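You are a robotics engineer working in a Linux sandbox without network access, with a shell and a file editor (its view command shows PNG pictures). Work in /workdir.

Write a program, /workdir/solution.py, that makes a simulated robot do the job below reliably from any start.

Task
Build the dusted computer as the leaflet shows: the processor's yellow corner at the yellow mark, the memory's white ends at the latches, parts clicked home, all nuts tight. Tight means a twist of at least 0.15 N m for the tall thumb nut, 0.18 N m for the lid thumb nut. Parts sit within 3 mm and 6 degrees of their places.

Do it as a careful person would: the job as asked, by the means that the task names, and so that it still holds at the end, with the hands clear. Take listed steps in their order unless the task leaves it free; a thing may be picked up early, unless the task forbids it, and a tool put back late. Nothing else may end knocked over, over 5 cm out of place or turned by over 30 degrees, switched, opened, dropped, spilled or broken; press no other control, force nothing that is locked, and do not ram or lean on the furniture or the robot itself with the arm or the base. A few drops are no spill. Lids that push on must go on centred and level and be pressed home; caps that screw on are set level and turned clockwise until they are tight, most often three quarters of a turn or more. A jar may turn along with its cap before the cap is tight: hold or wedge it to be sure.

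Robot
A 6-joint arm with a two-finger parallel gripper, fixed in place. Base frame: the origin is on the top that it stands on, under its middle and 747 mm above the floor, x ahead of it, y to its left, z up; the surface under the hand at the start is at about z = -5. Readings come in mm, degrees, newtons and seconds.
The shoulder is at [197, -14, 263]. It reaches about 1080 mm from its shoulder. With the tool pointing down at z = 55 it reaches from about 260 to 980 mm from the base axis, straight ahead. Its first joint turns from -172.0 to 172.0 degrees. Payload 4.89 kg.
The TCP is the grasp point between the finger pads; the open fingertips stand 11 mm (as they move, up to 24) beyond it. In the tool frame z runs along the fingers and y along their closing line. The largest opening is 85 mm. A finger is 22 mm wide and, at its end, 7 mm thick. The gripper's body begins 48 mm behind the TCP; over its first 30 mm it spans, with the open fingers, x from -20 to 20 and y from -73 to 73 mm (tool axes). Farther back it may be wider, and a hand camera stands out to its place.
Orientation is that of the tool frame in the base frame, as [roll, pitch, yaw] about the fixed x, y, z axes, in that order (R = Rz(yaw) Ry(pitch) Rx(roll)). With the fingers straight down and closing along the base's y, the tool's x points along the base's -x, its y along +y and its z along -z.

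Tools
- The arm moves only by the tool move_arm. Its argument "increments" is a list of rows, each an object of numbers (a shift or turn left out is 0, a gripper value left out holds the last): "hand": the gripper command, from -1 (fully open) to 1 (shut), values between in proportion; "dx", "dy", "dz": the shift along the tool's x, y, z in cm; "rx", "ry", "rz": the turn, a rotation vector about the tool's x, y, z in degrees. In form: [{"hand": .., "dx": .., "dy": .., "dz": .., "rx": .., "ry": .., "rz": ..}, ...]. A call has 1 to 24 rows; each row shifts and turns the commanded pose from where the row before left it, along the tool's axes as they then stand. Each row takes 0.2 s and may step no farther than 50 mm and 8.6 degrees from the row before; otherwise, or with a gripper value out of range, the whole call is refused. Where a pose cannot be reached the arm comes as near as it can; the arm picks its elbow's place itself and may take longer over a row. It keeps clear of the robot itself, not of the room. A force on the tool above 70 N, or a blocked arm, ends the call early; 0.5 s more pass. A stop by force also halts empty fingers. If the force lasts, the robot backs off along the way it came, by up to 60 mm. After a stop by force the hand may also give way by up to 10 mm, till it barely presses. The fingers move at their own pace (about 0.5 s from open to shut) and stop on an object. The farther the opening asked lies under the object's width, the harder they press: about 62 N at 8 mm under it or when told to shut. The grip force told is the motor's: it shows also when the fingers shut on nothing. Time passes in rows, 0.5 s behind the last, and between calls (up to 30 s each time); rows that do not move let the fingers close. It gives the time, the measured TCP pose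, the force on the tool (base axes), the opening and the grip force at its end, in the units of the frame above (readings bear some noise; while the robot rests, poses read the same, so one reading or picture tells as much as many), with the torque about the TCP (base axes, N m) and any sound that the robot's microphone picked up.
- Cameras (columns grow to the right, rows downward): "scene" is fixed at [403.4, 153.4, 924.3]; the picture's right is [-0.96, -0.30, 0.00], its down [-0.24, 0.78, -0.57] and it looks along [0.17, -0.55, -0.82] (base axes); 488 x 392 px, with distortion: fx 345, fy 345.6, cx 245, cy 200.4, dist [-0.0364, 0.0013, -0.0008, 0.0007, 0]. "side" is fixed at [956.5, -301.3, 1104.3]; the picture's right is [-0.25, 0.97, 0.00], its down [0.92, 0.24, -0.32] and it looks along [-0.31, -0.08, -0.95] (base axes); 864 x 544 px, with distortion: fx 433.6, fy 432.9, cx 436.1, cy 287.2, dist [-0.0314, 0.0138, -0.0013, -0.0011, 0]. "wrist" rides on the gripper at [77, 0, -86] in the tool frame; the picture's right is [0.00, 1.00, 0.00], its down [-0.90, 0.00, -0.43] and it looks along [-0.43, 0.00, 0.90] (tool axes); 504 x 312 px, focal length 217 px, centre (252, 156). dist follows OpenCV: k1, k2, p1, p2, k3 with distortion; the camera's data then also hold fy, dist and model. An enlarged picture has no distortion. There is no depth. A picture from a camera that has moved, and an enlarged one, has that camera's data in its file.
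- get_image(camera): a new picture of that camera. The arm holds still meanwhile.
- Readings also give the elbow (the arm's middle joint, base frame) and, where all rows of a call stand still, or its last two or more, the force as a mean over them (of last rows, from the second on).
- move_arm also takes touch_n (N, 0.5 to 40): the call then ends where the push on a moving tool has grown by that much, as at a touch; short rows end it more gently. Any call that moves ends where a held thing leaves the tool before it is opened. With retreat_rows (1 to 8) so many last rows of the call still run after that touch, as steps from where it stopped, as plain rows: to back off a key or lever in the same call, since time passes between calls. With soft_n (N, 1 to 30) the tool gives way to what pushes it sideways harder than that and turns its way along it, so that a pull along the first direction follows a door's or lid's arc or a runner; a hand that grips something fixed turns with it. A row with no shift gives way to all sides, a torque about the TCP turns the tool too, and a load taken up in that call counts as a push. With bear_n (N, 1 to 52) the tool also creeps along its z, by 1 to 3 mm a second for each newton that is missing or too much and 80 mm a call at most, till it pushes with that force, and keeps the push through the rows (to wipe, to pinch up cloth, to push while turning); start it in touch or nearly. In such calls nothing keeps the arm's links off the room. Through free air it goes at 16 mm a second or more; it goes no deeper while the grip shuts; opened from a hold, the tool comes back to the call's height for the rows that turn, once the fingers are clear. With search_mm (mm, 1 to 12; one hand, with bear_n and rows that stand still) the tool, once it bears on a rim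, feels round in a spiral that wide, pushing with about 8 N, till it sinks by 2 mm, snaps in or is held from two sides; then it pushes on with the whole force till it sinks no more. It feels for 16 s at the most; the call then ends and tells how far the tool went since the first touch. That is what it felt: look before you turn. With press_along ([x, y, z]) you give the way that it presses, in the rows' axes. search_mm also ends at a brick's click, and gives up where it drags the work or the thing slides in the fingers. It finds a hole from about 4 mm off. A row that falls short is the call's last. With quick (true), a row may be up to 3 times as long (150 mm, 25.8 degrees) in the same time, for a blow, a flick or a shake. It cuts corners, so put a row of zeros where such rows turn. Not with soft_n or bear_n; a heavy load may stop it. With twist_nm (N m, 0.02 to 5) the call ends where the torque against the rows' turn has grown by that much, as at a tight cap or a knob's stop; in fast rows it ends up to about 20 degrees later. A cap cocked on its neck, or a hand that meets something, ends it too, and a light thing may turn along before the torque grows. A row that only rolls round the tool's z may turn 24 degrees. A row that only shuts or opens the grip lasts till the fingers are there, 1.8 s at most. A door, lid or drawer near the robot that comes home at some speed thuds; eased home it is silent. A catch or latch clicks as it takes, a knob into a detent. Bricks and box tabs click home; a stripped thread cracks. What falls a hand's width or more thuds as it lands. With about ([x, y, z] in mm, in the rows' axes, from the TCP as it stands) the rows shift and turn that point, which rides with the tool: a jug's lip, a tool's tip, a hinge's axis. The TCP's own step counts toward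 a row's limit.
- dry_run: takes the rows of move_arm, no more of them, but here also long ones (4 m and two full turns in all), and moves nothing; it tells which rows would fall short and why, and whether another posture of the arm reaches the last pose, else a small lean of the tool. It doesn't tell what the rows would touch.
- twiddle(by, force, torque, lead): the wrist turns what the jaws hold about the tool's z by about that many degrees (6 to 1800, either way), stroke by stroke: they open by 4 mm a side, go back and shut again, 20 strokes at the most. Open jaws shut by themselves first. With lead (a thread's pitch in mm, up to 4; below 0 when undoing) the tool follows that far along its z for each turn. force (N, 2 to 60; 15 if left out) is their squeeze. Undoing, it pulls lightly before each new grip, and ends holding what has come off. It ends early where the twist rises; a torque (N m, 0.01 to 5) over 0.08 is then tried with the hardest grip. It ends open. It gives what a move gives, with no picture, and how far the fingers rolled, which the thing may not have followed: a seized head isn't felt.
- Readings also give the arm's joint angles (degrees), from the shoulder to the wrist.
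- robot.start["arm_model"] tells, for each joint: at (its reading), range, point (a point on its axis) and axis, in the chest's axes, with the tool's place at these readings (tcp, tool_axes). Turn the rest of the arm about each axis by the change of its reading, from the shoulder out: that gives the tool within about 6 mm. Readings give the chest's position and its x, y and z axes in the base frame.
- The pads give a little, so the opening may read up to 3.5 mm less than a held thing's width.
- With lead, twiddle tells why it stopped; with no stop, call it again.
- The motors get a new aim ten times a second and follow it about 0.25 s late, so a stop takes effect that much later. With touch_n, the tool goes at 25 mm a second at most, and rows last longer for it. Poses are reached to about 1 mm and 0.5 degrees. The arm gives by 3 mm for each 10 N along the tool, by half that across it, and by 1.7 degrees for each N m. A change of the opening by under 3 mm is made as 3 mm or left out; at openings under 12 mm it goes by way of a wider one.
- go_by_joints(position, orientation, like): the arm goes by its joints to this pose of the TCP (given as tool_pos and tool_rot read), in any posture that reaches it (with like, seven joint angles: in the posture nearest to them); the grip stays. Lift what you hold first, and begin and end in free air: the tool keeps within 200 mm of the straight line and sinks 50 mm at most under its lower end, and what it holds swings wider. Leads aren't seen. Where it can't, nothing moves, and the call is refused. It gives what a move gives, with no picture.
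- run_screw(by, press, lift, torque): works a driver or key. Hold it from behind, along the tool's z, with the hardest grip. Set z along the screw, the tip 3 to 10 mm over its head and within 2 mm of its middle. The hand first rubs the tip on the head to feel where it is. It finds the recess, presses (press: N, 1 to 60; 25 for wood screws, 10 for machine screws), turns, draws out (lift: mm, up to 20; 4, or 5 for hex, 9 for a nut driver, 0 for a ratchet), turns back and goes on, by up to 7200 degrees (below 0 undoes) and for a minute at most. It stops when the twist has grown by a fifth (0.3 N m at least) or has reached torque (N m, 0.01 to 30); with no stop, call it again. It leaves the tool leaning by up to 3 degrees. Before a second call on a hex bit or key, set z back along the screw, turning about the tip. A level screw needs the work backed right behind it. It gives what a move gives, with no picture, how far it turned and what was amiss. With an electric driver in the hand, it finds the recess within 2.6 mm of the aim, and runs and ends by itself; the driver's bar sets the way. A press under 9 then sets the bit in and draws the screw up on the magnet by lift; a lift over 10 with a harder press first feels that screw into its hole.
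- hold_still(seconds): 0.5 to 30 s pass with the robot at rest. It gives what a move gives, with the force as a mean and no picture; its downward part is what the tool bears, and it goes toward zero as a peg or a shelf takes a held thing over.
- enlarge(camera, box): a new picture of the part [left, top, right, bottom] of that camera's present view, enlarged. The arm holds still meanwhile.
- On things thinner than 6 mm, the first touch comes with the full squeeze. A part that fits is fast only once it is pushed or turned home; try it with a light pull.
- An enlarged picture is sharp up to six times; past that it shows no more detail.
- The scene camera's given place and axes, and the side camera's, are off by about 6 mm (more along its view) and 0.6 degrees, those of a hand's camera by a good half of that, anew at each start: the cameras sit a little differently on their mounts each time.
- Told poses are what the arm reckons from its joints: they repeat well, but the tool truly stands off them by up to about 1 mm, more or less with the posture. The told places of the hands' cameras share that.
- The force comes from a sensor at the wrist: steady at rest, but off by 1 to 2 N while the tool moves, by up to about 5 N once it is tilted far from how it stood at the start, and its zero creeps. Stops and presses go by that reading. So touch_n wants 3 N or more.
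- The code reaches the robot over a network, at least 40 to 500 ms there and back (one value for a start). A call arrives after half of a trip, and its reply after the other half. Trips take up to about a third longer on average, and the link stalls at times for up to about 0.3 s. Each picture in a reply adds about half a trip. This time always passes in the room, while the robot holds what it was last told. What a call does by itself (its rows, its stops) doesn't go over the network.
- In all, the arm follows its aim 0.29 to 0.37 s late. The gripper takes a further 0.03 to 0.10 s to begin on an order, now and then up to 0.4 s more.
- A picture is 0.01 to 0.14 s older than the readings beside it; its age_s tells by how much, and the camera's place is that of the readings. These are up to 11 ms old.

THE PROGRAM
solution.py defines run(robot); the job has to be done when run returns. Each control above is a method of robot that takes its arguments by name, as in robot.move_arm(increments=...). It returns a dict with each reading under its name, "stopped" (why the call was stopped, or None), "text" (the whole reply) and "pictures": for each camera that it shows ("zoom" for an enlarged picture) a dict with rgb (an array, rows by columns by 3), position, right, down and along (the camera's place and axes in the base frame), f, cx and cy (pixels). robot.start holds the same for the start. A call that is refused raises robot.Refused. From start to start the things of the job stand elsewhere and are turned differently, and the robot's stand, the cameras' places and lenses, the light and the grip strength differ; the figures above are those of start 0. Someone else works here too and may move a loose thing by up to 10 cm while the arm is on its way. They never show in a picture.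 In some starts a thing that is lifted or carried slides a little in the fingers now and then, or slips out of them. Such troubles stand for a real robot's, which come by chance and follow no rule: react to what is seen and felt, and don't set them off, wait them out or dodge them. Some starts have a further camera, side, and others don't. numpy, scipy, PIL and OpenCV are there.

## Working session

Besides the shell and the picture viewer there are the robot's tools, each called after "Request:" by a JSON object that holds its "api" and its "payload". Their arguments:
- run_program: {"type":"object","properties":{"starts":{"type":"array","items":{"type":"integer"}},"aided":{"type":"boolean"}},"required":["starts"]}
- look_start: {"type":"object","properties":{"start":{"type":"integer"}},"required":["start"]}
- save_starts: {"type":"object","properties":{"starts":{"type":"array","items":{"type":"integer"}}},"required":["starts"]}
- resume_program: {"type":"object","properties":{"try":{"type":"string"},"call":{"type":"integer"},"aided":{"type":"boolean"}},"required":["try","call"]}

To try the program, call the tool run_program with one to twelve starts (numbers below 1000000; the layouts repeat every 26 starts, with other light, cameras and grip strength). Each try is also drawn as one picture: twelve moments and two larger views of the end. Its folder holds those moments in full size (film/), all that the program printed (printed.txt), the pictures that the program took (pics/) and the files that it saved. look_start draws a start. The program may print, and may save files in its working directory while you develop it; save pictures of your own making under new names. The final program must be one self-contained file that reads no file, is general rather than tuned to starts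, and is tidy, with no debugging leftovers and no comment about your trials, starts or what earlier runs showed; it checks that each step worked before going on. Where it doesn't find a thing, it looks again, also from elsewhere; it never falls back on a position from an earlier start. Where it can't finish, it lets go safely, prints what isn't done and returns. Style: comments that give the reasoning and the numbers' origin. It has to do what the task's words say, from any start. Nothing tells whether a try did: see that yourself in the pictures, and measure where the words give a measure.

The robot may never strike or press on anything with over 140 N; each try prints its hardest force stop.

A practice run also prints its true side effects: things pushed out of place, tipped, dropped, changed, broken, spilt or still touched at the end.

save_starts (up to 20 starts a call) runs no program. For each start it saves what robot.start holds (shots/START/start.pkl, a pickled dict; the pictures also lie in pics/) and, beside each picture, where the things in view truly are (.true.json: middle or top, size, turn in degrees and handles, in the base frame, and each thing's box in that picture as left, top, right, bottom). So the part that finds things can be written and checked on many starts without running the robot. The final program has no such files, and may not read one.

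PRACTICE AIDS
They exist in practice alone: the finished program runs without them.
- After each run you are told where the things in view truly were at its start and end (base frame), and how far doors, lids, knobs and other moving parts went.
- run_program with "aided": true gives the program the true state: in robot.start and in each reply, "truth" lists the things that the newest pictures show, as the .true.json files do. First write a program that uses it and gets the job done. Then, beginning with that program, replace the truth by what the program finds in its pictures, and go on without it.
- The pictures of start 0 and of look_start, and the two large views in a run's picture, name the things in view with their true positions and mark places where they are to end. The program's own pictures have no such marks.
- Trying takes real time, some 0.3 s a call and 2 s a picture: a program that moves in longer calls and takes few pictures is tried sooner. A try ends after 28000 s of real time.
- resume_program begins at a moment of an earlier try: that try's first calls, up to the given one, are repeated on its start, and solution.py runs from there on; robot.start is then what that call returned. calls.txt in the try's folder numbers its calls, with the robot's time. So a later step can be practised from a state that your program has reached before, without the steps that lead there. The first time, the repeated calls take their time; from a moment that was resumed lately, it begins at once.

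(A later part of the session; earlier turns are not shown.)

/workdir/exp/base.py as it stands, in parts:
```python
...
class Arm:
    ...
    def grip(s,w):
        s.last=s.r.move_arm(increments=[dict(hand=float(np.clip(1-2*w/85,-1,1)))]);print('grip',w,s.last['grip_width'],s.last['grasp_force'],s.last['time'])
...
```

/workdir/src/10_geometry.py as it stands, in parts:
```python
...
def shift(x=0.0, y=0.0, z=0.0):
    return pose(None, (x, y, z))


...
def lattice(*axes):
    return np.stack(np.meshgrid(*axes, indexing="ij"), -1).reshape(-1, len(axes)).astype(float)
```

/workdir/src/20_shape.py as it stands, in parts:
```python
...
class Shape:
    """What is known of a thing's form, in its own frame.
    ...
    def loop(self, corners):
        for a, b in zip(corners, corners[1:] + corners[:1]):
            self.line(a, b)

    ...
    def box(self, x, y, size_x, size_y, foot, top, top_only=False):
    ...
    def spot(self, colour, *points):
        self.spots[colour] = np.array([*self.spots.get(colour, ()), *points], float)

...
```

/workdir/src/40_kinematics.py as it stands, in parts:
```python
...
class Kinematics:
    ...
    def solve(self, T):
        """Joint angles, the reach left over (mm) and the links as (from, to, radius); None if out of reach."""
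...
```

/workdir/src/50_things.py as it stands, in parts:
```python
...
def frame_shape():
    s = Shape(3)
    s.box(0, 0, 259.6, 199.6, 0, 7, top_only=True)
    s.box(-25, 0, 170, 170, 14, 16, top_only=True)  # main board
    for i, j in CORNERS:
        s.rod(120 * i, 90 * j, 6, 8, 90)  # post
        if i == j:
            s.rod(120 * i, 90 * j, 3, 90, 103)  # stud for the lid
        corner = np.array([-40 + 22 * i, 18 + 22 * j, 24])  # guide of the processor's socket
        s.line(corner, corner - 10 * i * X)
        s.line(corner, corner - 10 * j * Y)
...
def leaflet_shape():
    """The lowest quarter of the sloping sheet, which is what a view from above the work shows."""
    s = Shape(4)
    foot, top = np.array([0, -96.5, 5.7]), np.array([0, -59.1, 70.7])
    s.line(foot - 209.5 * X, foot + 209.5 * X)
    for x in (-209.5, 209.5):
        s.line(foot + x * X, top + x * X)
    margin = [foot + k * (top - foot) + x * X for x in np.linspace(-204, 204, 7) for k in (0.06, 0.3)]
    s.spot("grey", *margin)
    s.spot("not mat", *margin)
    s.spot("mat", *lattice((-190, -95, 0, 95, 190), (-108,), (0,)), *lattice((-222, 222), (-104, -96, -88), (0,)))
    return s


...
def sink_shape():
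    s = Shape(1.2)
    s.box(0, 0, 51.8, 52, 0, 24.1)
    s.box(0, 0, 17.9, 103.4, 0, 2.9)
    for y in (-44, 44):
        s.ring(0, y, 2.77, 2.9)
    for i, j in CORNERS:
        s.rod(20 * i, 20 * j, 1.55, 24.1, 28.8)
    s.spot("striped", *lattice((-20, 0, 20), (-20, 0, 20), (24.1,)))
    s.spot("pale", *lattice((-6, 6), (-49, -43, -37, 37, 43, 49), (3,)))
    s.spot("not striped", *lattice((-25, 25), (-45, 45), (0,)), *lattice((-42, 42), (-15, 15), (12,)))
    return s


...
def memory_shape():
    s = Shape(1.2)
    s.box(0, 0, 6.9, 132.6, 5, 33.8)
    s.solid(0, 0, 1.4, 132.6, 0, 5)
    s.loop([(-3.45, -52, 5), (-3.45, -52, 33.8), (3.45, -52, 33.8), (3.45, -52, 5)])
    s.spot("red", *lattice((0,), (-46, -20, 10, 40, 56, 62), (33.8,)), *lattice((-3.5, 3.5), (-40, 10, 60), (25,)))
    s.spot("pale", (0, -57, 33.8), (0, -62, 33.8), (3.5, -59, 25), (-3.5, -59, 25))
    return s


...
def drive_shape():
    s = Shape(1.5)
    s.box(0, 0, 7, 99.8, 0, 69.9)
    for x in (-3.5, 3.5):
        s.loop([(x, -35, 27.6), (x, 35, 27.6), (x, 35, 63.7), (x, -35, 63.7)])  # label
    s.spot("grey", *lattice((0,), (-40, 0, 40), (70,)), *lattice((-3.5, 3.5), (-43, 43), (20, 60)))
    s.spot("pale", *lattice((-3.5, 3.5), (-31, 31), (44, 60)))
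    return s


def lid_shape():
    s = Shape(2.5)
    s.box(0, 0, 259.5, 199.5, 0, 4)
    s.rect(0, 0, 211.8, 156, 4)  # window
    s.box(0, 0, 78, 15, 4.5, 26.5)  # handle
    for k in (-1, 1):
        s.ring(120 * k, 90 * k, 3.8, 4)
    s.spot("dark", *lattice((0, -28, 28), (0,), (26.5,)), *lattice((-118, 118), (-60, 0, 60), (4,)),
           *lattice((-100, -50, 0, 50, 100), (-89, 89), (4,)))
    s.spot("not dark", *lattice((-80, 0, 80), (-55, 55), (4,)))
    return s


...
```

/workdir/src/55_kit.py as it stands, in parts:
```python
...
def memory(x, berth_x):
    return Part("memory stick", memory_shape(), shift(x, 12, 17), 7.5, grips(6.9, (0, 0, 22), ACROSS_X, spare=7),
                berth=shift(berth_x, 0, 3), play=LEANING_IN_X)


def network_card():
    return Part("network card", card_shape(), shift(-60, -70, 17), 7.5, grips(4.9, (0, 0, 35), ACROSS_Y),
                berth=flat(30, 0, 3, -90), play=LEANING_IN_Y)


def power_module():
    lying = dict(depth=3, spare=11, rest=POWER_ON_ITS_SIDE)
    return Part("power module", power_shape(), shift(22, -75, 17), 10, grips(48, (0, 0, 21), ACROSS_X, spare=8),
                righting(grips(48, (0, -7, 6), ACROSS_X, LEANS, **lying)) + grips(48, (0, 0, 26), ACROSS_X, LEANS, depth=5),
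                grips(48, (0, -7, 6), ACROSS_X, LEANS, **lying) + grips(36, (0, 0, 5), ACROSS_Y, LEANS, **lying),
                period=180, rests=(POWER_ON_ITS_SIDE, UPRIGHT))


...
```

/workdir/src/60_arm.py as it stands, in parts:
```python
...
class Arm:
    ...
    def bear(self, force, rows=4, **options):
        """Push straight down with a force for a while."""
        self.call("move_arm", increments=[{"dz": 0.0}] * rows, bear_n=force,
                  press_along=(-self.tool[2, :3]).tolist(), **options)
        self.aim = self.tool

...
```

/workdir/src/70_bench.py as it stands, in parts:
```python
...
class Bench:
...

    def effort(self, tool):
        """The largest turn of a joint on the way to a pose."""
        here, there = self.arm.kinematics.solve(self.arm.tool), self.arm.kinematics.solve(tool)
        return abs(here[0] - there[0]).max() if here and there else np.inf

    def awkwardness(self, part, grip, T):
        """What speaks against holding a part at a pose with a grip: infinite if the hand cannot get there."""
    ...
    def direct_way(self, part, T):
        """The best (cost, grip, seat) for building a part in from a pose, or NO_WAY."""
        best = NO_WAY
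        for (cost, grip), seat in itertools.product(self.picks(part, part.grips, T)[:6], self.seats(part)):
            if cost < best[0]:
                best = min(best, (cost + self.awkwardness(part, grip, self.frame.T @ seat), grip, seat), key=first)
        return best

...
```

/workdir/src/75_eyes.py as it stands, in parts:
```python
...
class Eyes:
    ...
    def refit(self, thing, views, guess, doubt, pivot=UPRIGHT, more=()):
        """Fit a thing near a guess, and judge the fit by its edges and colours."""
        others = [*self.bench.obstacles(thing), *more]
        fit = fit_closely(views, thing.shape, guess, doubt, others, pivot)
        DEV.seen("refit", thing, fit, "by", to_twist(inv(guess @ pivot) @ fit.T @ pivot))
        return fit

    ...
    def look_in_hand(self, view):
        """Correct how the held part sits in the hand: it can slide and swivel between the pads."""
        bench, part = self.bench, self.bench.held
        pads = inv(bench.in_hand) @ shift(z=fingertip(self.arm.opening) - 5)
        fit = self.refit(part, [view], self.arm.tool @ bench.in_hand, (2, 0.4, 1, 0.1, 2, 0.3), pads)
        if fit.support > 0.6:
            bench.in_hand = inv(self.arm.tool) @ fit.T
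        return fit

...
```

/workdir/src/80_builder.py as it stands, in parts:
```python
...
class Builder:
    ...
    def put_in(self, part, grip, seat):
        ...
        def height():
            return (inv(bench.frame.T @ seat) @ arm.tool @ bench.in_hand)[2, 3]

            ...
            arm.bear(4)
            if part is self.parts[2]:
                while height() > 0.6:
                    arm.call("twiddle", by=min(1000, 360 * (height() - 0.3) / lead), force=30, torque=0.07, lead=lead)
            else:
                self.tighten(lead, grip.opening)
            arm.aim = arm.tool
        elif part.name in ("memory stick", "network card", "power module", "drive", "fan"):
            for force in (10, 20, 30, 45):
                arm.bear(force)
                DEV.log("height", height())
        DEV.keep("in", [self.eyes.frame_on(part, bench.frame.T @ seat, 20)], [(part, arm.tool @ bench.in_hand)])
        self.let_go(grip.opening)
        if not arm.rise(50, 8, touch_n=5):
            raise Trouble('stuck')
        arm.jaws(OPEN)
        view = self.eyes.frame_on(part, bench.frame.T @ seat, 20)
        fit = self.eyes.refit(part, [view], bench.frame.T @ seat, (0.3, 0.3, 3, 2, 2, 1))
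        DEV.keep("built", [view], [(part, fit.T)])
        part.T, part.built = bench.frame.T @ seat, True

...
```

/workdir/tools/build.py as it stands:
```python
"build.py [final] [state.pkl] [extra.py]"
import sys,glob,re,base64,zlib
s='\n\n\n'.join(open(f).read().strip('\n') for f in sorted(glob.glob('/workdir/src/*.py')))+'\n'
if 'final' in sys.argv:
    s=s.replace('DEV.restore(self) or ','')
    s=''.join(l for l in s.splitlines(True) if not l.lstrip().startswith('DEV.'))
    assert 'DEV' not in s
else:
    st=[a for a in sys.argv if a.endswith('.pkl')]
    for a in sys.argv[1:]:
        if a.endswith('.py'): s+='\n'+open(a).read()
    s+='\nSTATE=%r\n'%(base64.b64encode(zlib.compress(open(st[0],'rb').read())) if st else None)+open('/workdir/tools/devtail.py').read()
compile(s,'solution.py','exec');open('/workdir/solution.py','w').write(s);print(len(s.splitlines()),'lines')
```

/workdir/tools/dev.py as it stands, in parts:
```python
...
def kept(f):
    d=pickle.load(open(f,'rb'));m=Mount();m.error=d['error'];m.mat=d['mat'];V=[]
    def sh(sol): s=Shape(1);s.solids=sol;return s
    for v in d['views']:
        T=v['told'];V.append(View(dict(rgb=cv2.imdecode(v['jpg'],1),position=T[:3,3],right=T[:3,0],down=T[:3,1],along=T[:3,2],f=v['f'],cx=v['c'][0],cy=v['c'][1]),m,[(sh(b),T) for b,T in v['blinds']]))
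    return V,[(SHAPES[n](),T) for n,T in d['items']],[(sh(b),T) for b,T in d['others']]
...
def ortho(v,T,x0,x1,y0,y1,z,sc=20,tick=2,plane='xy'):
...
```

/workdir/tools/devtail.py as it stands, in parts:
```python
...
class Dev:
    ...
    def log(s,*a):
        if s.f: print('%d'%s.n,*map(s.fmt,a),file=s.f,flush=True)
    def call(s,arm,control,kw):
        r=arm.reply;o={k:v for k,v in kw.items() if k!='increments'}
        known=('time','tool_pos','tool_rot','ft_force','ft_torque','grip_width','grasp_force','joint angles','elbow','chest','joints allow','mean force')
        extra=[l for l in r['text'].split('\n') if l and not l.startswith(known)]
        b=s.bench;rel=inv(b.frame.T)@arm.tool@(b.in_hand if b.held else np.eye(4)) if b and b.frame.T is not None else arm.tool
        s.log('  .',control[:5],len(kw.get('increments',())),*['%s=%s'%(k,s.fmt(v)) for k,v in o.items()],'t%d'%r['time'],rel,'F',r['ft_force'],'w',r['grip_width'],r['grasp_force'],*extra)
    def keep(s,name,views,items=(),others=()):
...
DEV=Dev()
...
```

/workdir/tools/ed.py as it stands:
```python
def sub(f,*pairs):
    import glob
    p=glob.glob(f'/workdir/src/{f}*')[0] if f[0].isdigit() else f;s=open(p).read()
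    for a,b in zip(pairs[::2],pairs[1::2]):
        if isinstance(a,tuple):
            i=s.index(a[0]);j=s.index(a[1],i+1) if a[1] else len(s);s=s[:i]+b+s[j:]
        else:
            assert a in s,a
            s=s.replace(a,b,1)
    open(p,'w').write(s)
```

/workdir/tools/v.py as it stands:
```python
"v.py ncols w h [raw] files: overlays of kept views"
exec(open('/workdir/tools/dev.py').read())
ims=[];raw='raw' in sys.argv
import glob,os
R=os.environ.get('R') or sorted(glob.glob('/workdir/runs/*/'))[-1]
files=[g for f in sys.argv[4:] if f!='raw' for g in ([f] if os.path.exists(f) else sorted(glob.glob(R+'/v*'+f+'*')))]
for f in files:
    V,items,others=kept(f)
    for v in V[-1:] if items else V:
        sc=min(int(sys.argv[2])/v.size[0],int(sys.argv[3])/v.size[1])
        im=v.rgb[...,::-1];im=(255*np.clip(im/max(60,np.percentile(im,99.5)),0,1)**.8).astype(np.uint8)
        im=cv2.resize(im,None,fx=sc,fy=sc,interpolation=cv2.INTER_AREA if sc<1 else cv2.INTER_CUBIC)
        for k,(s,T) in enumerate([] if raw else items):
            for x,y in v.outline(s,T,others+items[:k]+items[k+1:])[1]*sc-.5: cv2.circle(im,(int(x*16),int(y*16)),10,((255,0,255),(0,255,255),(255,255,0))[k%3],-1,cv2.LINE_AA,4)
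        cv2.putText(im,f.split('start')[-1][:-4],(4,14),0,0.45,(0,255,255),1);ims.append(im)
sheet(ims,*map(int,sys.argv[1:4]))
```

View /workdir/out/m.png

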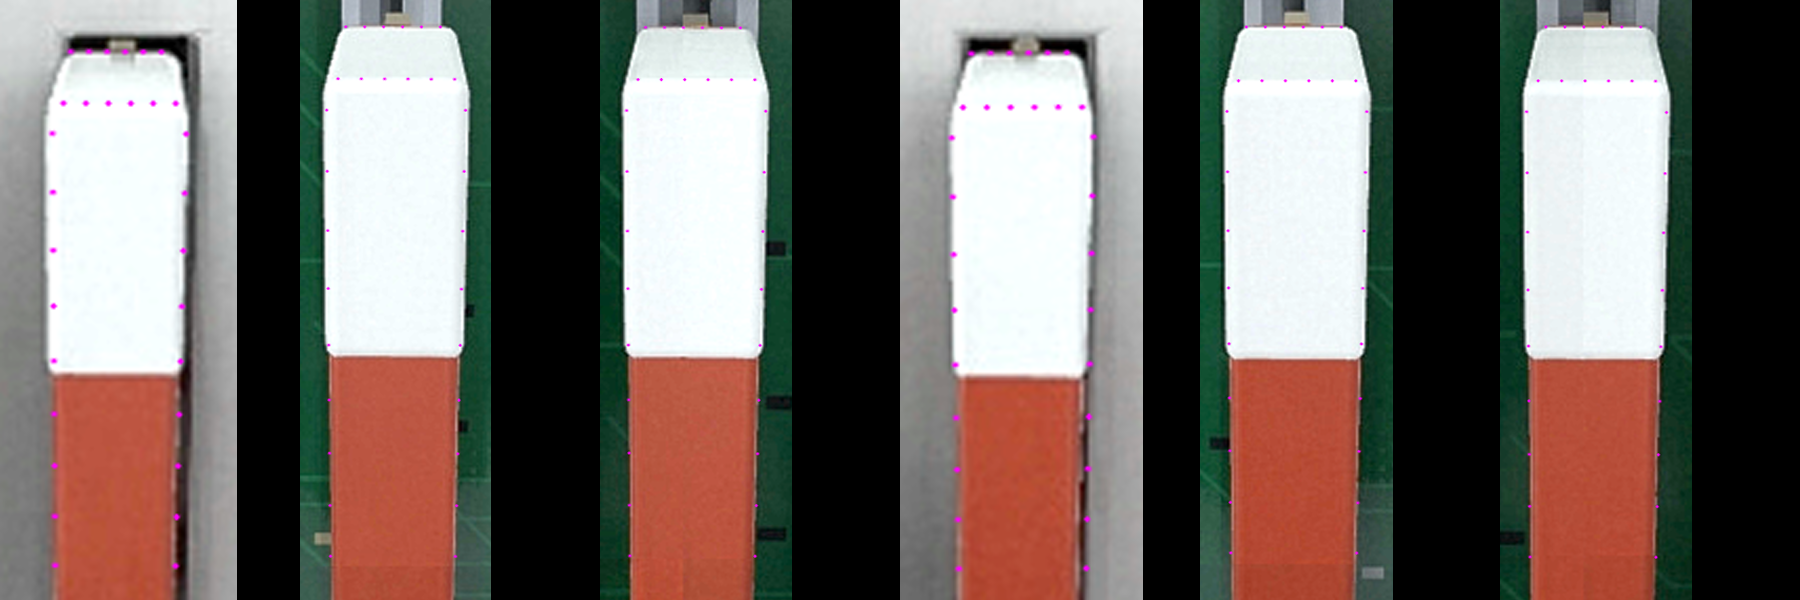

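```bash
cd /workdir && python3 - <<'E'
exec(open('tools/ed.py').read())
sub('50',('''    s = Shape(1.2)
    s.box(0, 0, 6.9, 132.6''','    s.spot("red", *lattice((0,), (-46'),'''    s = Shape(4)
    s.box(0, 0, 7.1, 133, 10, 34)
    s.box(0, 0, 1.6, 133, 0, 10)
    s.loop([(-3.55, -52.3, 10), (-3.55, -52.3, 34), (3.55, -52.3, 34), (3.55, -52.3, 10)])  # where the white end begins
''','(33.8,))','(34,))','(0, -57, 33.8), (0, -62, 33.8)','(0, -57, 34), (0, -62, 34)',
'''    s = Shape(1.2)
    s.box(0, 0, 69.5''','''    s = Shape(2.5)
    s.box(0, 0, 69.5''','''    s = Shape(1.5)
    s.box(0, 0, 7, 99.8''','''    s = Shape(3)
    s.box(0, 0, 7, 99.8''')
sub('75',('        fit = self.refit(part, [view], self.arm.tool @ bench.in_hand','        if fit.support > 0.6'),'''        kept, slid = (self.refit(part, [view], self.arm.tool @ bench.in_hand, doubt, pads)
                      for doubt in ((0.4, 0.3, 0.03, 0.02, 0.03, 0.2), (3, 0.3, 2, 0.02, 2, 0.2)))
        fit = slid if slid.support > kept.support + 0.06 else kept
''')
sub('80','''            for force in (10, 20, 30, 45):
                arm.bear(force)
                DEV.log("height", height())
''','''            for force in (10, 20, 30, 45):
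                arm.bear(force)
                DEV.log("height", height())
                if "snap" in arm.reply["text"] or "click" in arm.reply["text"]:
                    arm.bear(force + 5)
                    break
''')
sub('55','shift(x, 12, 17), 7.5,','shift(x, 12, 17), 9,')
sub('tools/devtail.py',"if k!='increments'}","if k not in('increments','press_along')}","'F',r['ft_force']","'F',(np.round(b.frame.T[:3,:3].T@r['ft_force'],1) if b and b.frame.T is not None else r['ft_force'])")
E
python3 tools/build.py runs/013_start0/state0464.pkl
```

```text
1626 lines
```

Request:
{"api": "resume_program", "payload": {"try": "013_start0", "call": 464, "aided": true}}

```text
start 0: the program ran to its end; ended at 901 s after 26 calls; force stops 0; side effects: none; picture: runs/016_start0/film.png
truly, at the start (base frame, mm): computer frame middle [602.0, -449.0, 47.0], turned 127.0 degrees; processor middle [290.0, -174.0, 22.0], turned 133.0 degrees; heat sink middle [782.0, -345.0, 10.0], turned -52.0 degrees; window lid middle [843.0, -692.0, 9.0], turned 127.0 degrees; tall thumb nut middle [547.0, -182.0, 6.0], turned -175.0 degrees; tall thumb nut middle [598.0, -137.0, 6.0], turned 117.0 degrees; cooling fan middle [913.0, -514.0, 2.0], turned -162.0 degrees; memory stick middle [451.0, -289.0, 15.0], turned 133.0 degrees; memory stick middle [424.0, -259.0, 15.0], turned 133.0 degrees; network card middle [359.0, -190.0, 23.0], turned 43.0 degrees; power module middle [522.0, -114.0, 1.0], turned 109.0 degrees; solid state drive middle [394.0, -227.0, 33.0], turned 133.0 degrees; lid thumb nut middle [500.0, -36.0, 3.0], turned 118.0 degrees; lid thumb nut middle [450.0, -83.0, 3.0], turned -10.0 degrees; leaflet middle [374.0, -582.0, 128.0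], turned 138.0 degrees; parts holder middle [380.0, -213.0, 8.0], turned 133.0 degrees
truly, at the end (base frame, mm): computer frame middle [601.0, -448.0, 47.0], turned 127.0 degrees; heat sink middle [611.0, -490.0, 36.0], turned -54.0 degrees; window lid middle [843.0, -692.0, 9.0], turned 127.0 degrees; tall thumb nut middle [576.0, -517.0, 43.0], turned -111.0 degrees; tall thumb nut middle [646.0, -464.0, 42.0], turned -129.0 degrees; cooling fan middle [612.0, -490.0, 52.0], turned 127.0 degrees; memory stick middle [515.0, -361.0, 7.0], turned -85.0 degrees; memory stick middle [423.0, -259.0, 15.0], turned 133.0 degrees; network card middle [358.0, -189.0, 23.0], turned 43.0 degrees; power module middle [522.0, -114.0, 1.0], turned 109.0 degrees; solid state drive middle [393.0, -227.0, 33.0], turned 133.0 degrees; lid thumb nut middle [500.0, -36.0, 3.0], turned 118.0 degrees; lid thumb nut middle [450.0, -83.0, 3.0], turned -10.0 degrees; leaflet middle [374.0, -582.0, 128.0], turned 138.0 degrees; parts holder middle [380.0, -212.0, 8.0], turned 133.0 degrees
         ~~~~^^^^^^^^^^^^^^^^^
  File "solution.py", line 1564, in run
    Builder(robot).work()
    ~~~~~~~~~~~~~~~~~~~^^
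  File "solution.py", line 1560, in work
    self.build(part)
    ~~~~~~~~~~^^^^^^
  File "solution.py", line 1548, in build
    self.put_in(part, grip, seat)
    ~~~~~~~~~~~^^^^^^^^^^^^^^^^^^
  File "solution.py", line 1488, in put_in
    bench.travel(goal(part.depth + 30))
    ~~~~~~~~~~~~^^^^^^^^^^^^^^^^^^^^^^^
  File "solution.py", line 1171, in travel
    raise Trouble(f"the arm was stopped on its way ({self.arm.stopped})")
<run_path>.Trouble: the arm was stopped on its way (stopped in row 8: the held thing left the tool; the commanded pose is now the measured one)
```

```bash
cd /workdir && bash tools/lg "memory stick" 400 | grep -E "=====|bear_n|TOUCH|Trouble|twid|heard" | cut -c1-170
```

```text
466 ===== memory stick real 1
490   . move_ 10 t900 <43.9 13.2 132.9|-0.2 -0.2 0.6> F [-0.3 -0.4 0.4] w 0 47.1 heard: thud stopped in row 8: the held thing left the tool; the commanded pose is now the
<run_path>.Trouble: the arm was stopped on its way (stopped in row 8: the held thing left the tool; the commanded pose is now the measured one)
```

```bash
cd /workdir && bash tools/lg "^48[2-9]" 12 | cut -c1-200; python3 -c "
import cv2
im=cv2.imread('runs/016_start0/film.png')
cv2.imwrite('out/m.png',im[-im.shape[0]*2//5:])"
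```

```text
485   . move_ 1 t894 <218.2 24.8 49.5|179.8 0.1 -83.7> F [-1.8 -0.7 0.2] w 7.2 61.7
488 refit memory stick <450.6 -287.4 -1.3|0 -0.1 132.7> sup 0.87 52 merit 0.8 err [-0.4 0.56 0.75] by [0.04 0.22 0 0 0 0.15]
489   . move_ 5 t898 <219.1 24.1 28.2|-0.8 -0.2 6.0> F [-0.2 -0.1 -0.6] w 6.8 61.5
490   . move_ 10 t900 <43.9 13.2 132.9|-0.2 -0.2 0.6> F [-0.3 -0.4 0.4] w 0 47.1 heard: thud stopped in row 8: the held thing left the tool; the commanded pose is now the measured one
490 Traceback (most recent call last):
<run_path>.Trouble: the arm was stopped on its way (stopped in row 8: the held thing left the tool; the commanded pose is now the measured one)

490 end real 18.97
```

View /workdir/out/m.png

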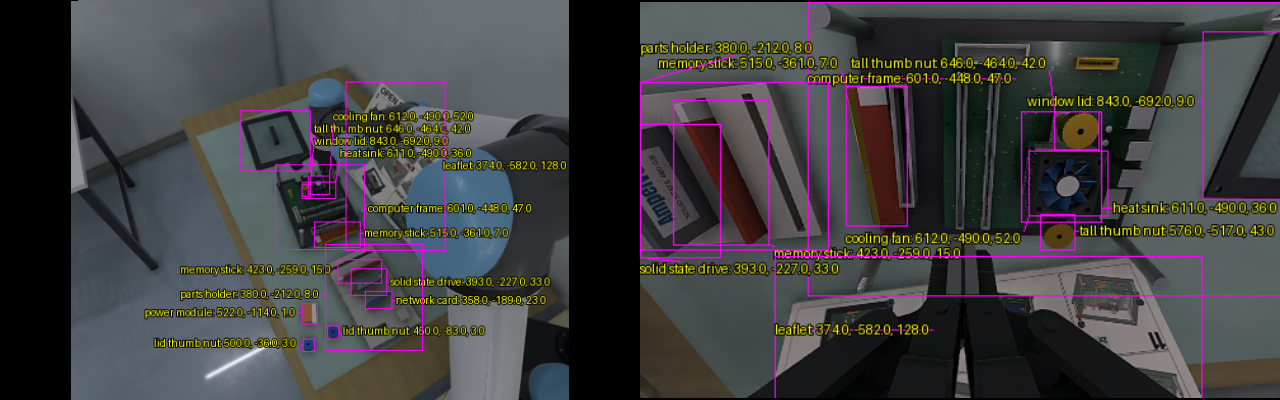

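Request:
{"api": "resume_program", "payload": {"try": "013_start0", "call": 464, "aided": true}}

```text
start 0: the program ran to its end; ended at 1222 s after 271 calls; force stops 0; side effects: none; picture: runs/017_start0/film.png
truly, at the start (base frame, mm): computer frame middle [602.0, -449.0, 47.0], turned 127.0 degrees; processor middle [290.0, -174.0, 22.0], turned 133.0 degrees; heat sink middle [782.0, -345.0, 10.0], turned -52.0 degrees; window lid middle [843.0, -692.0, 9.0], turned 127.0 degrees; tall thumb nut middle [547.0, -182.0, 6.0], turned -175.0 degrees; tall thumb nut middle [598.0, -137.0, 6.0], turned 117.0 degrees; cooling fan middle [913.0, -514.0, 2.0], turned -162.0 degrees; memory stick middle [451.0, -289.0, 15.0], turned 133.0 degrees; memory stick middle [424.0, -259.0, 15.0], turned 133.0 degrees; network card middle [359.0, -190.0, 23.0], turned 43.0 degrees; power module middle [522.0, -114.0, 1.0], turned 109.0 degrees; solid state drive middle [394.0, -227.0, 33.0], turned 133.0 degrees; lid thumb nut middle [500.0, -36.0, 3.0], turned 118.0 degrees; lid thumb nut middle [450.0, -83.0, 3.0], turned -10.0 degrees; leaflet middle [374.0, -582.0, 128.0], turned 138.0 degrees; parts holder middle [380.0, -213.0, 8.0], turned 133.0 degrees
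truly, at the end (base frame, mm): computer frame middle [601.0, -448.0, 47.0], turned 127.0 degrees; heat sink middle [612.0, -490.0, 36.0], turned -54.0 degrees; window lid middle [843.0, -692.0, 9.0], turned 127.0 degrees; tall thumb nut middle [576.0, -517.0, 43.0], turned -111.0 degrees; tall thumb nut middle [646.0, -465.0, 42.0], turned -129.0 degrees; cooling fan middle [612.0, -490.0, 52.0], turned 127.0 degrees; memory stick middle [581.0, -441.0, 30.0], turned 127.0 degrees; memory stick middle [565.0, -420.0, 30.0], turned 127.0 degrees; network card middle [694.0, -454.0, 38.0], turned 127.0 degrees; power module middle [648.0, -385.0, 31.0], turned 127.0 degrees; solid state drive middle [515.0, -314.0, 23.0], turned -61.0 degrees; lid thumb nut middle [500.0, -36.0, 3.0], turned 118.0 degrees; lid thumb nut middle [450.0, -83.0, 3.0], turned -10.0 degrees; parts holder middle [379.0, -211.0, 8.0], turned 133.0 degrees; leaflet middle [374.0, -582.0, 128.0], turned 138.0 degrees
        ~~~~^^^^^^^^^^^^^^^^^
  File "solution.py", line 1564, in run
    Builder(robot).work()
    ~~~~~~~~~~~~~~~~~~~^^
  File "solution.py", line 1560, in work
    self.build(part)
    ~~~~~~~~~~^^^^^^
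  File "solution.py", line 1548, in build
    self.put_in(part, grip, seat)
    ~~~~~~~~~~~^^^^^^^^^^^^^^^^^^
  File "solution.py", line 1488, in put_in
    bench.travel(goal(part.depth + 30))
    ~~~~~~~~~~~~^^^^^^^^^^^^^^^^^^^^^^^
  File "solution.py", line 1171, in travel
    raise Trouble(f"the arm was stopped on its way ({self.arm.stopped})")
<run_path>.Trouble: the arm was stopped on its way (stopped in row 19: the held thing left the tool; the commanded pose is now the measured one)
```

```bash
cd /workdir && bash tools/lg "memory stick" 400 | grep -E "=====|bear_n|TOUCH|Trouble|twid|heard" | cut -c1-170
```

```text
466 ===== memory stick real 1
508   . move_ 15 touch_n=3.5 t921 <17.9 12.0 24.0|0 0.1 0> F [0.1 -0.7 0.6] w 6.8 61.8 stopped in row 8: TOUCH
509   . move_ 4 bear_n=10 t923 <17.8 11.9 23.0|0 0 0> F [2.6 0 9.5] w 6.8 61.3
510   . move_ 4 bear_n=20 t925 <17.6 11.9 17.7|0.1 0 0> F [3.9 -0.1 12.0] w 6.8 61.1 heard: snap
511   . move_ 4 bear_n=25 t926 <17.4 11.9 17.7|0.1 -0.1 0> F [7.5 0.7 23.2] w 6.8 61.5
522 ===== memory stick real 66
560   . move_ 16 touch_n=3.5 t986 <43.9 12.0 25.3|-0.1 0.1 -0.1> F [-0.5 -0.1 0.2] w 6.8 61.4 stopped in row 6: TOUCH
561   . move_ 4 bear_n=10 t987 <44.0 12.3 23.3|-0.2 0.2 -0.1> F [0.1 1.2 8.4] w 6.8 61.2
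562   . move_ 4 bear_n=20 t989 <44.1 12.1 21.6|-0.2 0.1 0> F [2.8 1.1 17.4] w 6.8 61.5
563   . move_ 4 bear_n=30 t991 <44.0 11.8 17.6|-0.2 0 -0.1> F [6.4 1.5 29.2] w 6.8 61.3 heard: snap
564   . move_ 4 bear_n=35 t993 <43.7 11.9 17.6|-0.2 0 -0.1> F [8.2 1.8 33.5] w 6.8 61.1
576 ===== network card real 130
621   . move_ 14 touch_n=3.5 t1065 <-59.8 -70.1 25.5|0.1 0.1 0> F [0.1 -1.1 0.4] w 4.8 58.3 stopped in row 4: TOUCH
622   . move_ 4 bear_n=10 t1067 <-60.0 -70.3 23.9|0.1 0.1 0> F [3.8 -0.3 10.0] w 4.8 58.6
623   . move_ 4 bear_n=20 t1069 <-59.9 -70.3 23.0|0.2 0.1 0> F [6.6 0.5 18.4] w 4.8 59.1
624   . move_ 4 bear_n=30 t1071 <-59.8 -70.4 20.8|0.1 0 0> F [10.0 1.4 29.1] w 4.8 58.8
625   . move_ 4 bear_n=45 t1072 <-60.3 -70.6 17.2|-0.1 0 0> F [16.0 2.0 45.9] w 4.8 58.5 heard: snap
626   . move_ 4 bear_n=50 t1074 <-60.4 -70.6 17.1|-0.1 0.1 0> F [17.5 2.2 48.4] w 4.8 58.4
638 ===== power module real 208
661   . move_ 9 touch_n=3 t1125 <276.2 -131.6 -0.2|0.1 -0.1 -126.7> F [0.1 0 1.4] w 48.0 61.6 stopped in row 8: TOUCH
663 ===== fetched real 235
699   . move_ 17 touch_n=3.5 t1173 <22.1 -74.6 27.4|0.2 0 -0.1> F [-0.3 -0.6 0.4] w 48.0 61.5 stopped in row 5: TOUCH
700   . move_ 4 bear_n=10 t1175 <21.9 -74.7 25.0|0.3 0.1 -0.1> F [2.3 -0.1 9.8] w 48.0 61.6
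701   . move_ 4 bear_n=20 t1177 <21.8 -74.8 22.8|0.3 0 -0.1> F [5.5 0.5 18.4] w 48.0 62.1
702   . move_ 4 bear_n=30 t1178 <22.0 -74.6 18.5|0.2 0 -0.1> F [9.4 2.1 29.9] w 48.0 61.2 heard: snap
703   . move_ 4 bear_n=35 t1180 <21.9 -74.7 18.4|0.2 0 -0.1> F [12.3 2.5 35.9] w 48.0 61.5
713 ===== drive real 300
<run_path>.Trouble: the arm was stopped on its way (stopped in row 19: the held thing left the tool; the commanded pose is now the measured one)
```

```bash
cd /workdir && bash tools/lg "===== drive" 30 | tail -9 | cut -c1-200; python3 -c "
import cv2
im=cv2.imread('runs/017_start0/film.png')
cv2.imwrite('out/m.png',im[-im.shape[0]*2//5:])"
```

```text
730   . move_ 1 t1213 <302.3 35.1 80.3|179.8 0.2 96.4> F [-0.1 -0.5 0] w 6.8 61.6
733 refit drive <393.1 -226.5 -1.9|0.1 0.1 132.7> sup 0.91 76 merit 0.63 err [0.14 -0.4 0.1] by [0 0.36 0 -0.01 -0.01 0.07]
733 refit drive <393.3 -226.3 -2.0|-0.1 0.1 132.7> sup 0.89 76 merit 0.62 err [0.25 -0.29 0] by [-0.09 0.37 0.09 -0.01 -0.18 0.07]
734   . move_ 5 t1217 <302.0 34.8 28.4|0.1 0 6.0> F [-0.5 -0.7 -0.5] w 6.8 61.6
735   . move_ 24 t1221 <145.4 11.8 61.6|0.2 0.6 -131.2> F [-0.4 -0.5 0.3] w 0 45.2 stopped in row 19: the held thing left the tool; the commanded pose is now the measured one
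735 Traceback (most recent call last):
<run_path>.Trouble: the arm was stopped on its way (stopped in row 19: the held thing left the tool; the commanded pose is now the measured one)

735 end real 320.24
```

View /workdir/out/m.png

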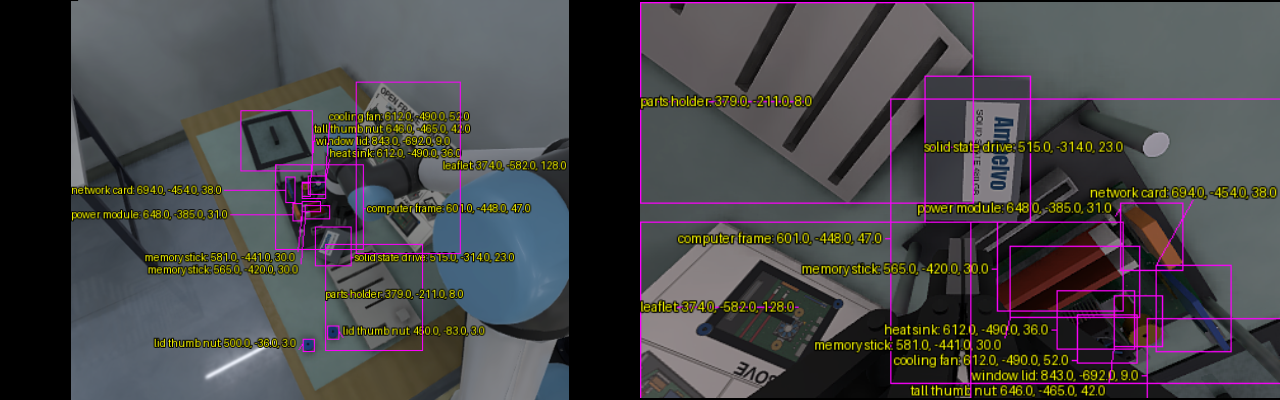

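```bash
cd /workdir
python3 - <<'E'
exec(open('tools/ed.py').read())
sub('55','shift(x, 12, 17), 9,','shift(x, 12, 18), 8,','shift(-60, -70, 17), 7.5','shift(-60, -70, 18), 6.5','shift(22, -75, 17), 10','shift(22, -75, 18), 9')
sub('70','''                best = min(best, (cost + self.awkwardness(part, grip, self.frame.T @ seat), grip, seat), key=first)''','''                cost += self.awkwardness(part, grip, self.frame.T @ seat)
                cost += self.effort(self.frame.T @ seat @ grip.T, T @ grip.T) / 20
                best = min(best, (cost, grip, seat), key=first)''',
'def effort(self, tool):','def effort(self, tool, start=None):','self.arm.kinematics.solve(self.arm.tool), self.arm.kinematics.solve(tool)','map(self.arm.kinematics.solve, (self.arm.tool if start is None else start, tool))')
E
sed -n '464,468p;710,716p' runs/017_start0/calls.txt | cut -c1-100; python3 tools/build.py runs/017_start0/state0713.pkl
```

```text
464 865.9 s enlarge
465 867.4 s hold_still
466 867.6 s get_image
467 873.6 s move_arm
468 874.7 s move_arm
710 1190.2 s move_arm
711 1191.5 s move_arm
712 1191.8 s get_image
713 1192.2 s enlarge
714 1195.4 s move_arm
715 1196.6 s move_arm
716 1196.9 s get_image
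1628 lines
```

Request:
{"api": "resume_program", "payload": {"try": "017_start0", "call": 713, "aided": true}}

```text
start 0: the program ran to its end; ended at 1271 s after 60 calls; force stops 0; side effects: none; picture: runs/018_start0/film.png
truly, at the start (base frame, mm): computer frame middle [602.0, -449.0, 47.0], turned 127.0 degrees; processor middle [290.0, -174.0, 22.0], turned 133.0 degrees; heat sink middle [782.0, -345.0, 10.0], turned -52.0 degrees; window lid middle [843.0, -692.0, 9.0], turned 127.0 degrees; tall thumb nut middle [547.0, -182.0, 6.0], turned -175.0 degrees; tall thumb nut middle [598.0, -137.0, 6.0], turned 117.0 degrees; cooling fan middle [913.0, -514.0, 2.0], turned -162.0 degrees; memory stick middle [451.0, -289.0, 15.0], turned 133.0 degrees; memory stick middle [424.0, -259.0, 15.0], turned 133.0 degrees; network card middle [359.0, -190.0, 23.0], turned 43.0 degrees; power module middle [522.0, -114.0, 1.0], turned 109.0 degrees; solid state drive middle [394.0, -227.0, 33.0], turned 133.0 degrees; lid thumb nut middle [500.0, -36.0, 3.0], turned 118.0 degrees; lid thumb nut middle [450.0, -83.0, 3.0], turned -10.0 degrees; leaflet middle [374.0, -582.0, 128.0], turned 138.0 degrees; parts holder middle [380.0, -213.0, 8.0], turned 133.0 degrees
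truly, at the end (base frame, mm): computer frame middle [601.0, -448.0, 47.0], turned 127.0 degrees; heat sink middle [612.0, -490.0, 36.0], turned -54.0 degrees; window lid middle [843.0, -692.0, 9.0], turned 127.0 degrees; tall thumb nut middle [576.0, -517.0, 43.0], turned -111.0 degrees; tall thumb nut middle [646.0, -464.0, 42.0], turned -129.0 degrees; cooling fan middle [612.0, -490.0, 52.0], turned 126.0 degrees; memory stick middle [581.0, -441.0, 30.0], turned 127.0 degrees; memory stick middle [566.0, -420.0, 30.0], turned 127.0 degrees; network card middle [694.0, -454.0, 38.0], turned 127.0 degrees; power module middle [643.0, -390.0, 35.0], turned 125.0 degrees; solid state drive middle [552.0, -368.0, 52.0], turned 127.0 degrees; lid thumb nut middle [500.0, -36.0, 3.0], turned 118.0 degrees; lid thumb nut middle [450.0, -83.0, 3.0], turned -10.0 degrees
Traceback (most recent call last):
  File "solution.py", line 1626, in run
    try: _run(DEV.wrap(robot))
         ~~~~^^^^^^^^^^^^^^^^^
  File "solution.py", line 1566, in run
    Builder(robot).work()
    ~~~~~~~~~~~~~~~~~~~^^
  File "solution.py", line 1562, in work
    self.build(part)
    ~~~~~~~~~~^^^^^^
  File "solution.py", line 1549, in build
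    self.grasp(part, grip)
    ~~~~~~~~~~^^^^^^^^^^^^
  File "solution.py", line 1448, in grasp
    raise Trouble("not there")
<run_path>.Trouble: not there
```

```bash
cd /workdir && bash tools/lg "drive" 400 | grep -E "=====|bear_n|TOUCH|Trouble|twid|heard|torque" | cut -c1-170
```

```text
715 ===== drive real 238
751   . move_ 24 touch_n=3.5 t1238 <94.3 -0.1 31.9|-0.2 -0.1 -0.1> F [-0.4 -0.7 1.0] w 6.8 61.1 stopped in row 6: TOUCH
752   . move_ 4 bear_n=10 t1240 <93.8 -0.1 31.6|-0.6 -0.1 0.3> F [1.9 1.1 10.1] w 6.8 61.2
753   . move_ 4 bear_n=20 t1241 <93.4 0.9 30.7|-0.6 0 0.3> F [3.3 6.1 18.2] w 7.2 61.6
754   . move_ 4 bear_n=30 t1243 <93.0 3.3 23.9|-0.3 0.1 -0.1> F [3.7 10.8 22.3] w 6.8 61.8
755   . move_ 4 bear_n=45 t1245 <92.7 5.3 19.3|0.4 -0.1 -0.1> F [8.7 14.0 42.4] w 6.8 61.2
767 ===== lid real 295
<run_path>.Trouble: not there
```

```bash
cd /workdir && grep -E "refit|way" runs/018_start0/log.txt | cut -c1-170; python3 tools/v.py 4 450 560 07[2-4]*gripped 074*seat 076*built 077*look
```

```text
715 way 1.74 <-0.0 0.0 76.7|180.0 0.0 90.0> <94.0 0.0 10.0|0.0 0.0 0.0>
720 refit drive <392.6 -225.9 -2.0|-0.0 0.1 132.7> sup 0.95 177 merit 0.95 err [-0.45 0.17 0.02] by [1.26 0.60 0.00 -0.00 0.09 -0.20]
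725 refit drive <392.6 -225.8 -2.0|-0.0 0.0 132.7> sup 0.94 286 merit 0.94 err [-0.40 0.22 0.02] by [0.04 -0.08 0.01 -0.00 -0.07 0.01]
735 refit drive <392.4 -226.0 -1.8|0.0 -0.1 132.6> sup 0.95 75 merit 0.63 err [-0.54 0.02 0.20] by [-0.19 0.25 -0.01 -0.00 -0.00 0.10]
735 refit drive <392.2 -226.2 -1.4|0.1 -0.1 132.6> sup 0.88 75 merit 0.59 err [-0.75 -0.17 0.61] by [0.04 0.25 -0.41 -0.00 0.13 0.08]
741 refit drive <545.3 -372.5 57.4|0.1 0.3 126.8> sup 0.99 82 merit 0.66 err [0.29 -0.28 0.37] by [0.00 -0.01 -0.01 -0.01 -0.02 0.09]
741 refit drive <545.4 -372.4 57.4|-0.0 0.3 126.8> sup 0.99 82 merit 0.66 err [0.34 -0.24 0.36] by [-0.01 -0.01 0.00 -0.01 -0.12 0.09]
741 refit frame <601.1 -447.9 -5.1|0.0 -0.0 126.7> sup 0.94 273 merit 0.71 err [0.14 0.12 -0.13] by [-0.20 0.36 0.23 -0.00 -0.00 0.04]
746 refit drive <544.5 -372.5 31.9|0.1 0.3 126.8> sup 0.95 82 merit 0.63 err [-0.61 -0.29 -0.14] by [-0.01 0.00 -0.01 -0.00 -0.02 -0.02]
746 refit drive <544.5 -372.4 31.9|0.0 0.3 126.8> sup 0.95 82 merit 0.63 err [-0.58 -0.27 -0.13] by [-0.01 0.00 -0.01 -0.00 -0.11 -0.02]
746 refit frame <605.0 -444.9 -5.2|0.0 -0.0 126.8> sup 0.91 227 merit 0.83 err [3.99 3.06 -0.23] by [0.05 -4.79 -0.10 0.00 -0.00 0.03]
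767 refit drive <548.7 -369.7 12.6|-3.7 -0.1 126.9> sup 0.79 82 merit 0.79 err [-5.07 -3.09 -4.50] by [0.00 0.07 7.78 -3.69 -0.13 0.18]
767 way 60.88 <9.6 0.0 33.0|180.0 35.0 0.0> <0.0 0.0 90.0|0.0 0.0 0.0>
770 refit lid <842.7 -692.2 -5.6|-0.0 -0.1 126.6> sup 0.81 544 merit 0.54 err [-0.33 -0.17 -0.55] by [-1.20 -0.86 -0.49 -0.00 -0.02 -0.02]
773 refit lid <842.6 -692.2 -5.4|-0.0 -0.1 126.6> sup 0.78 1033 merit 0.46 err [-0.39 -0.21 -0.42] by [0.01 0.07 0.14 -0.01 -0.04 -0.01]
```

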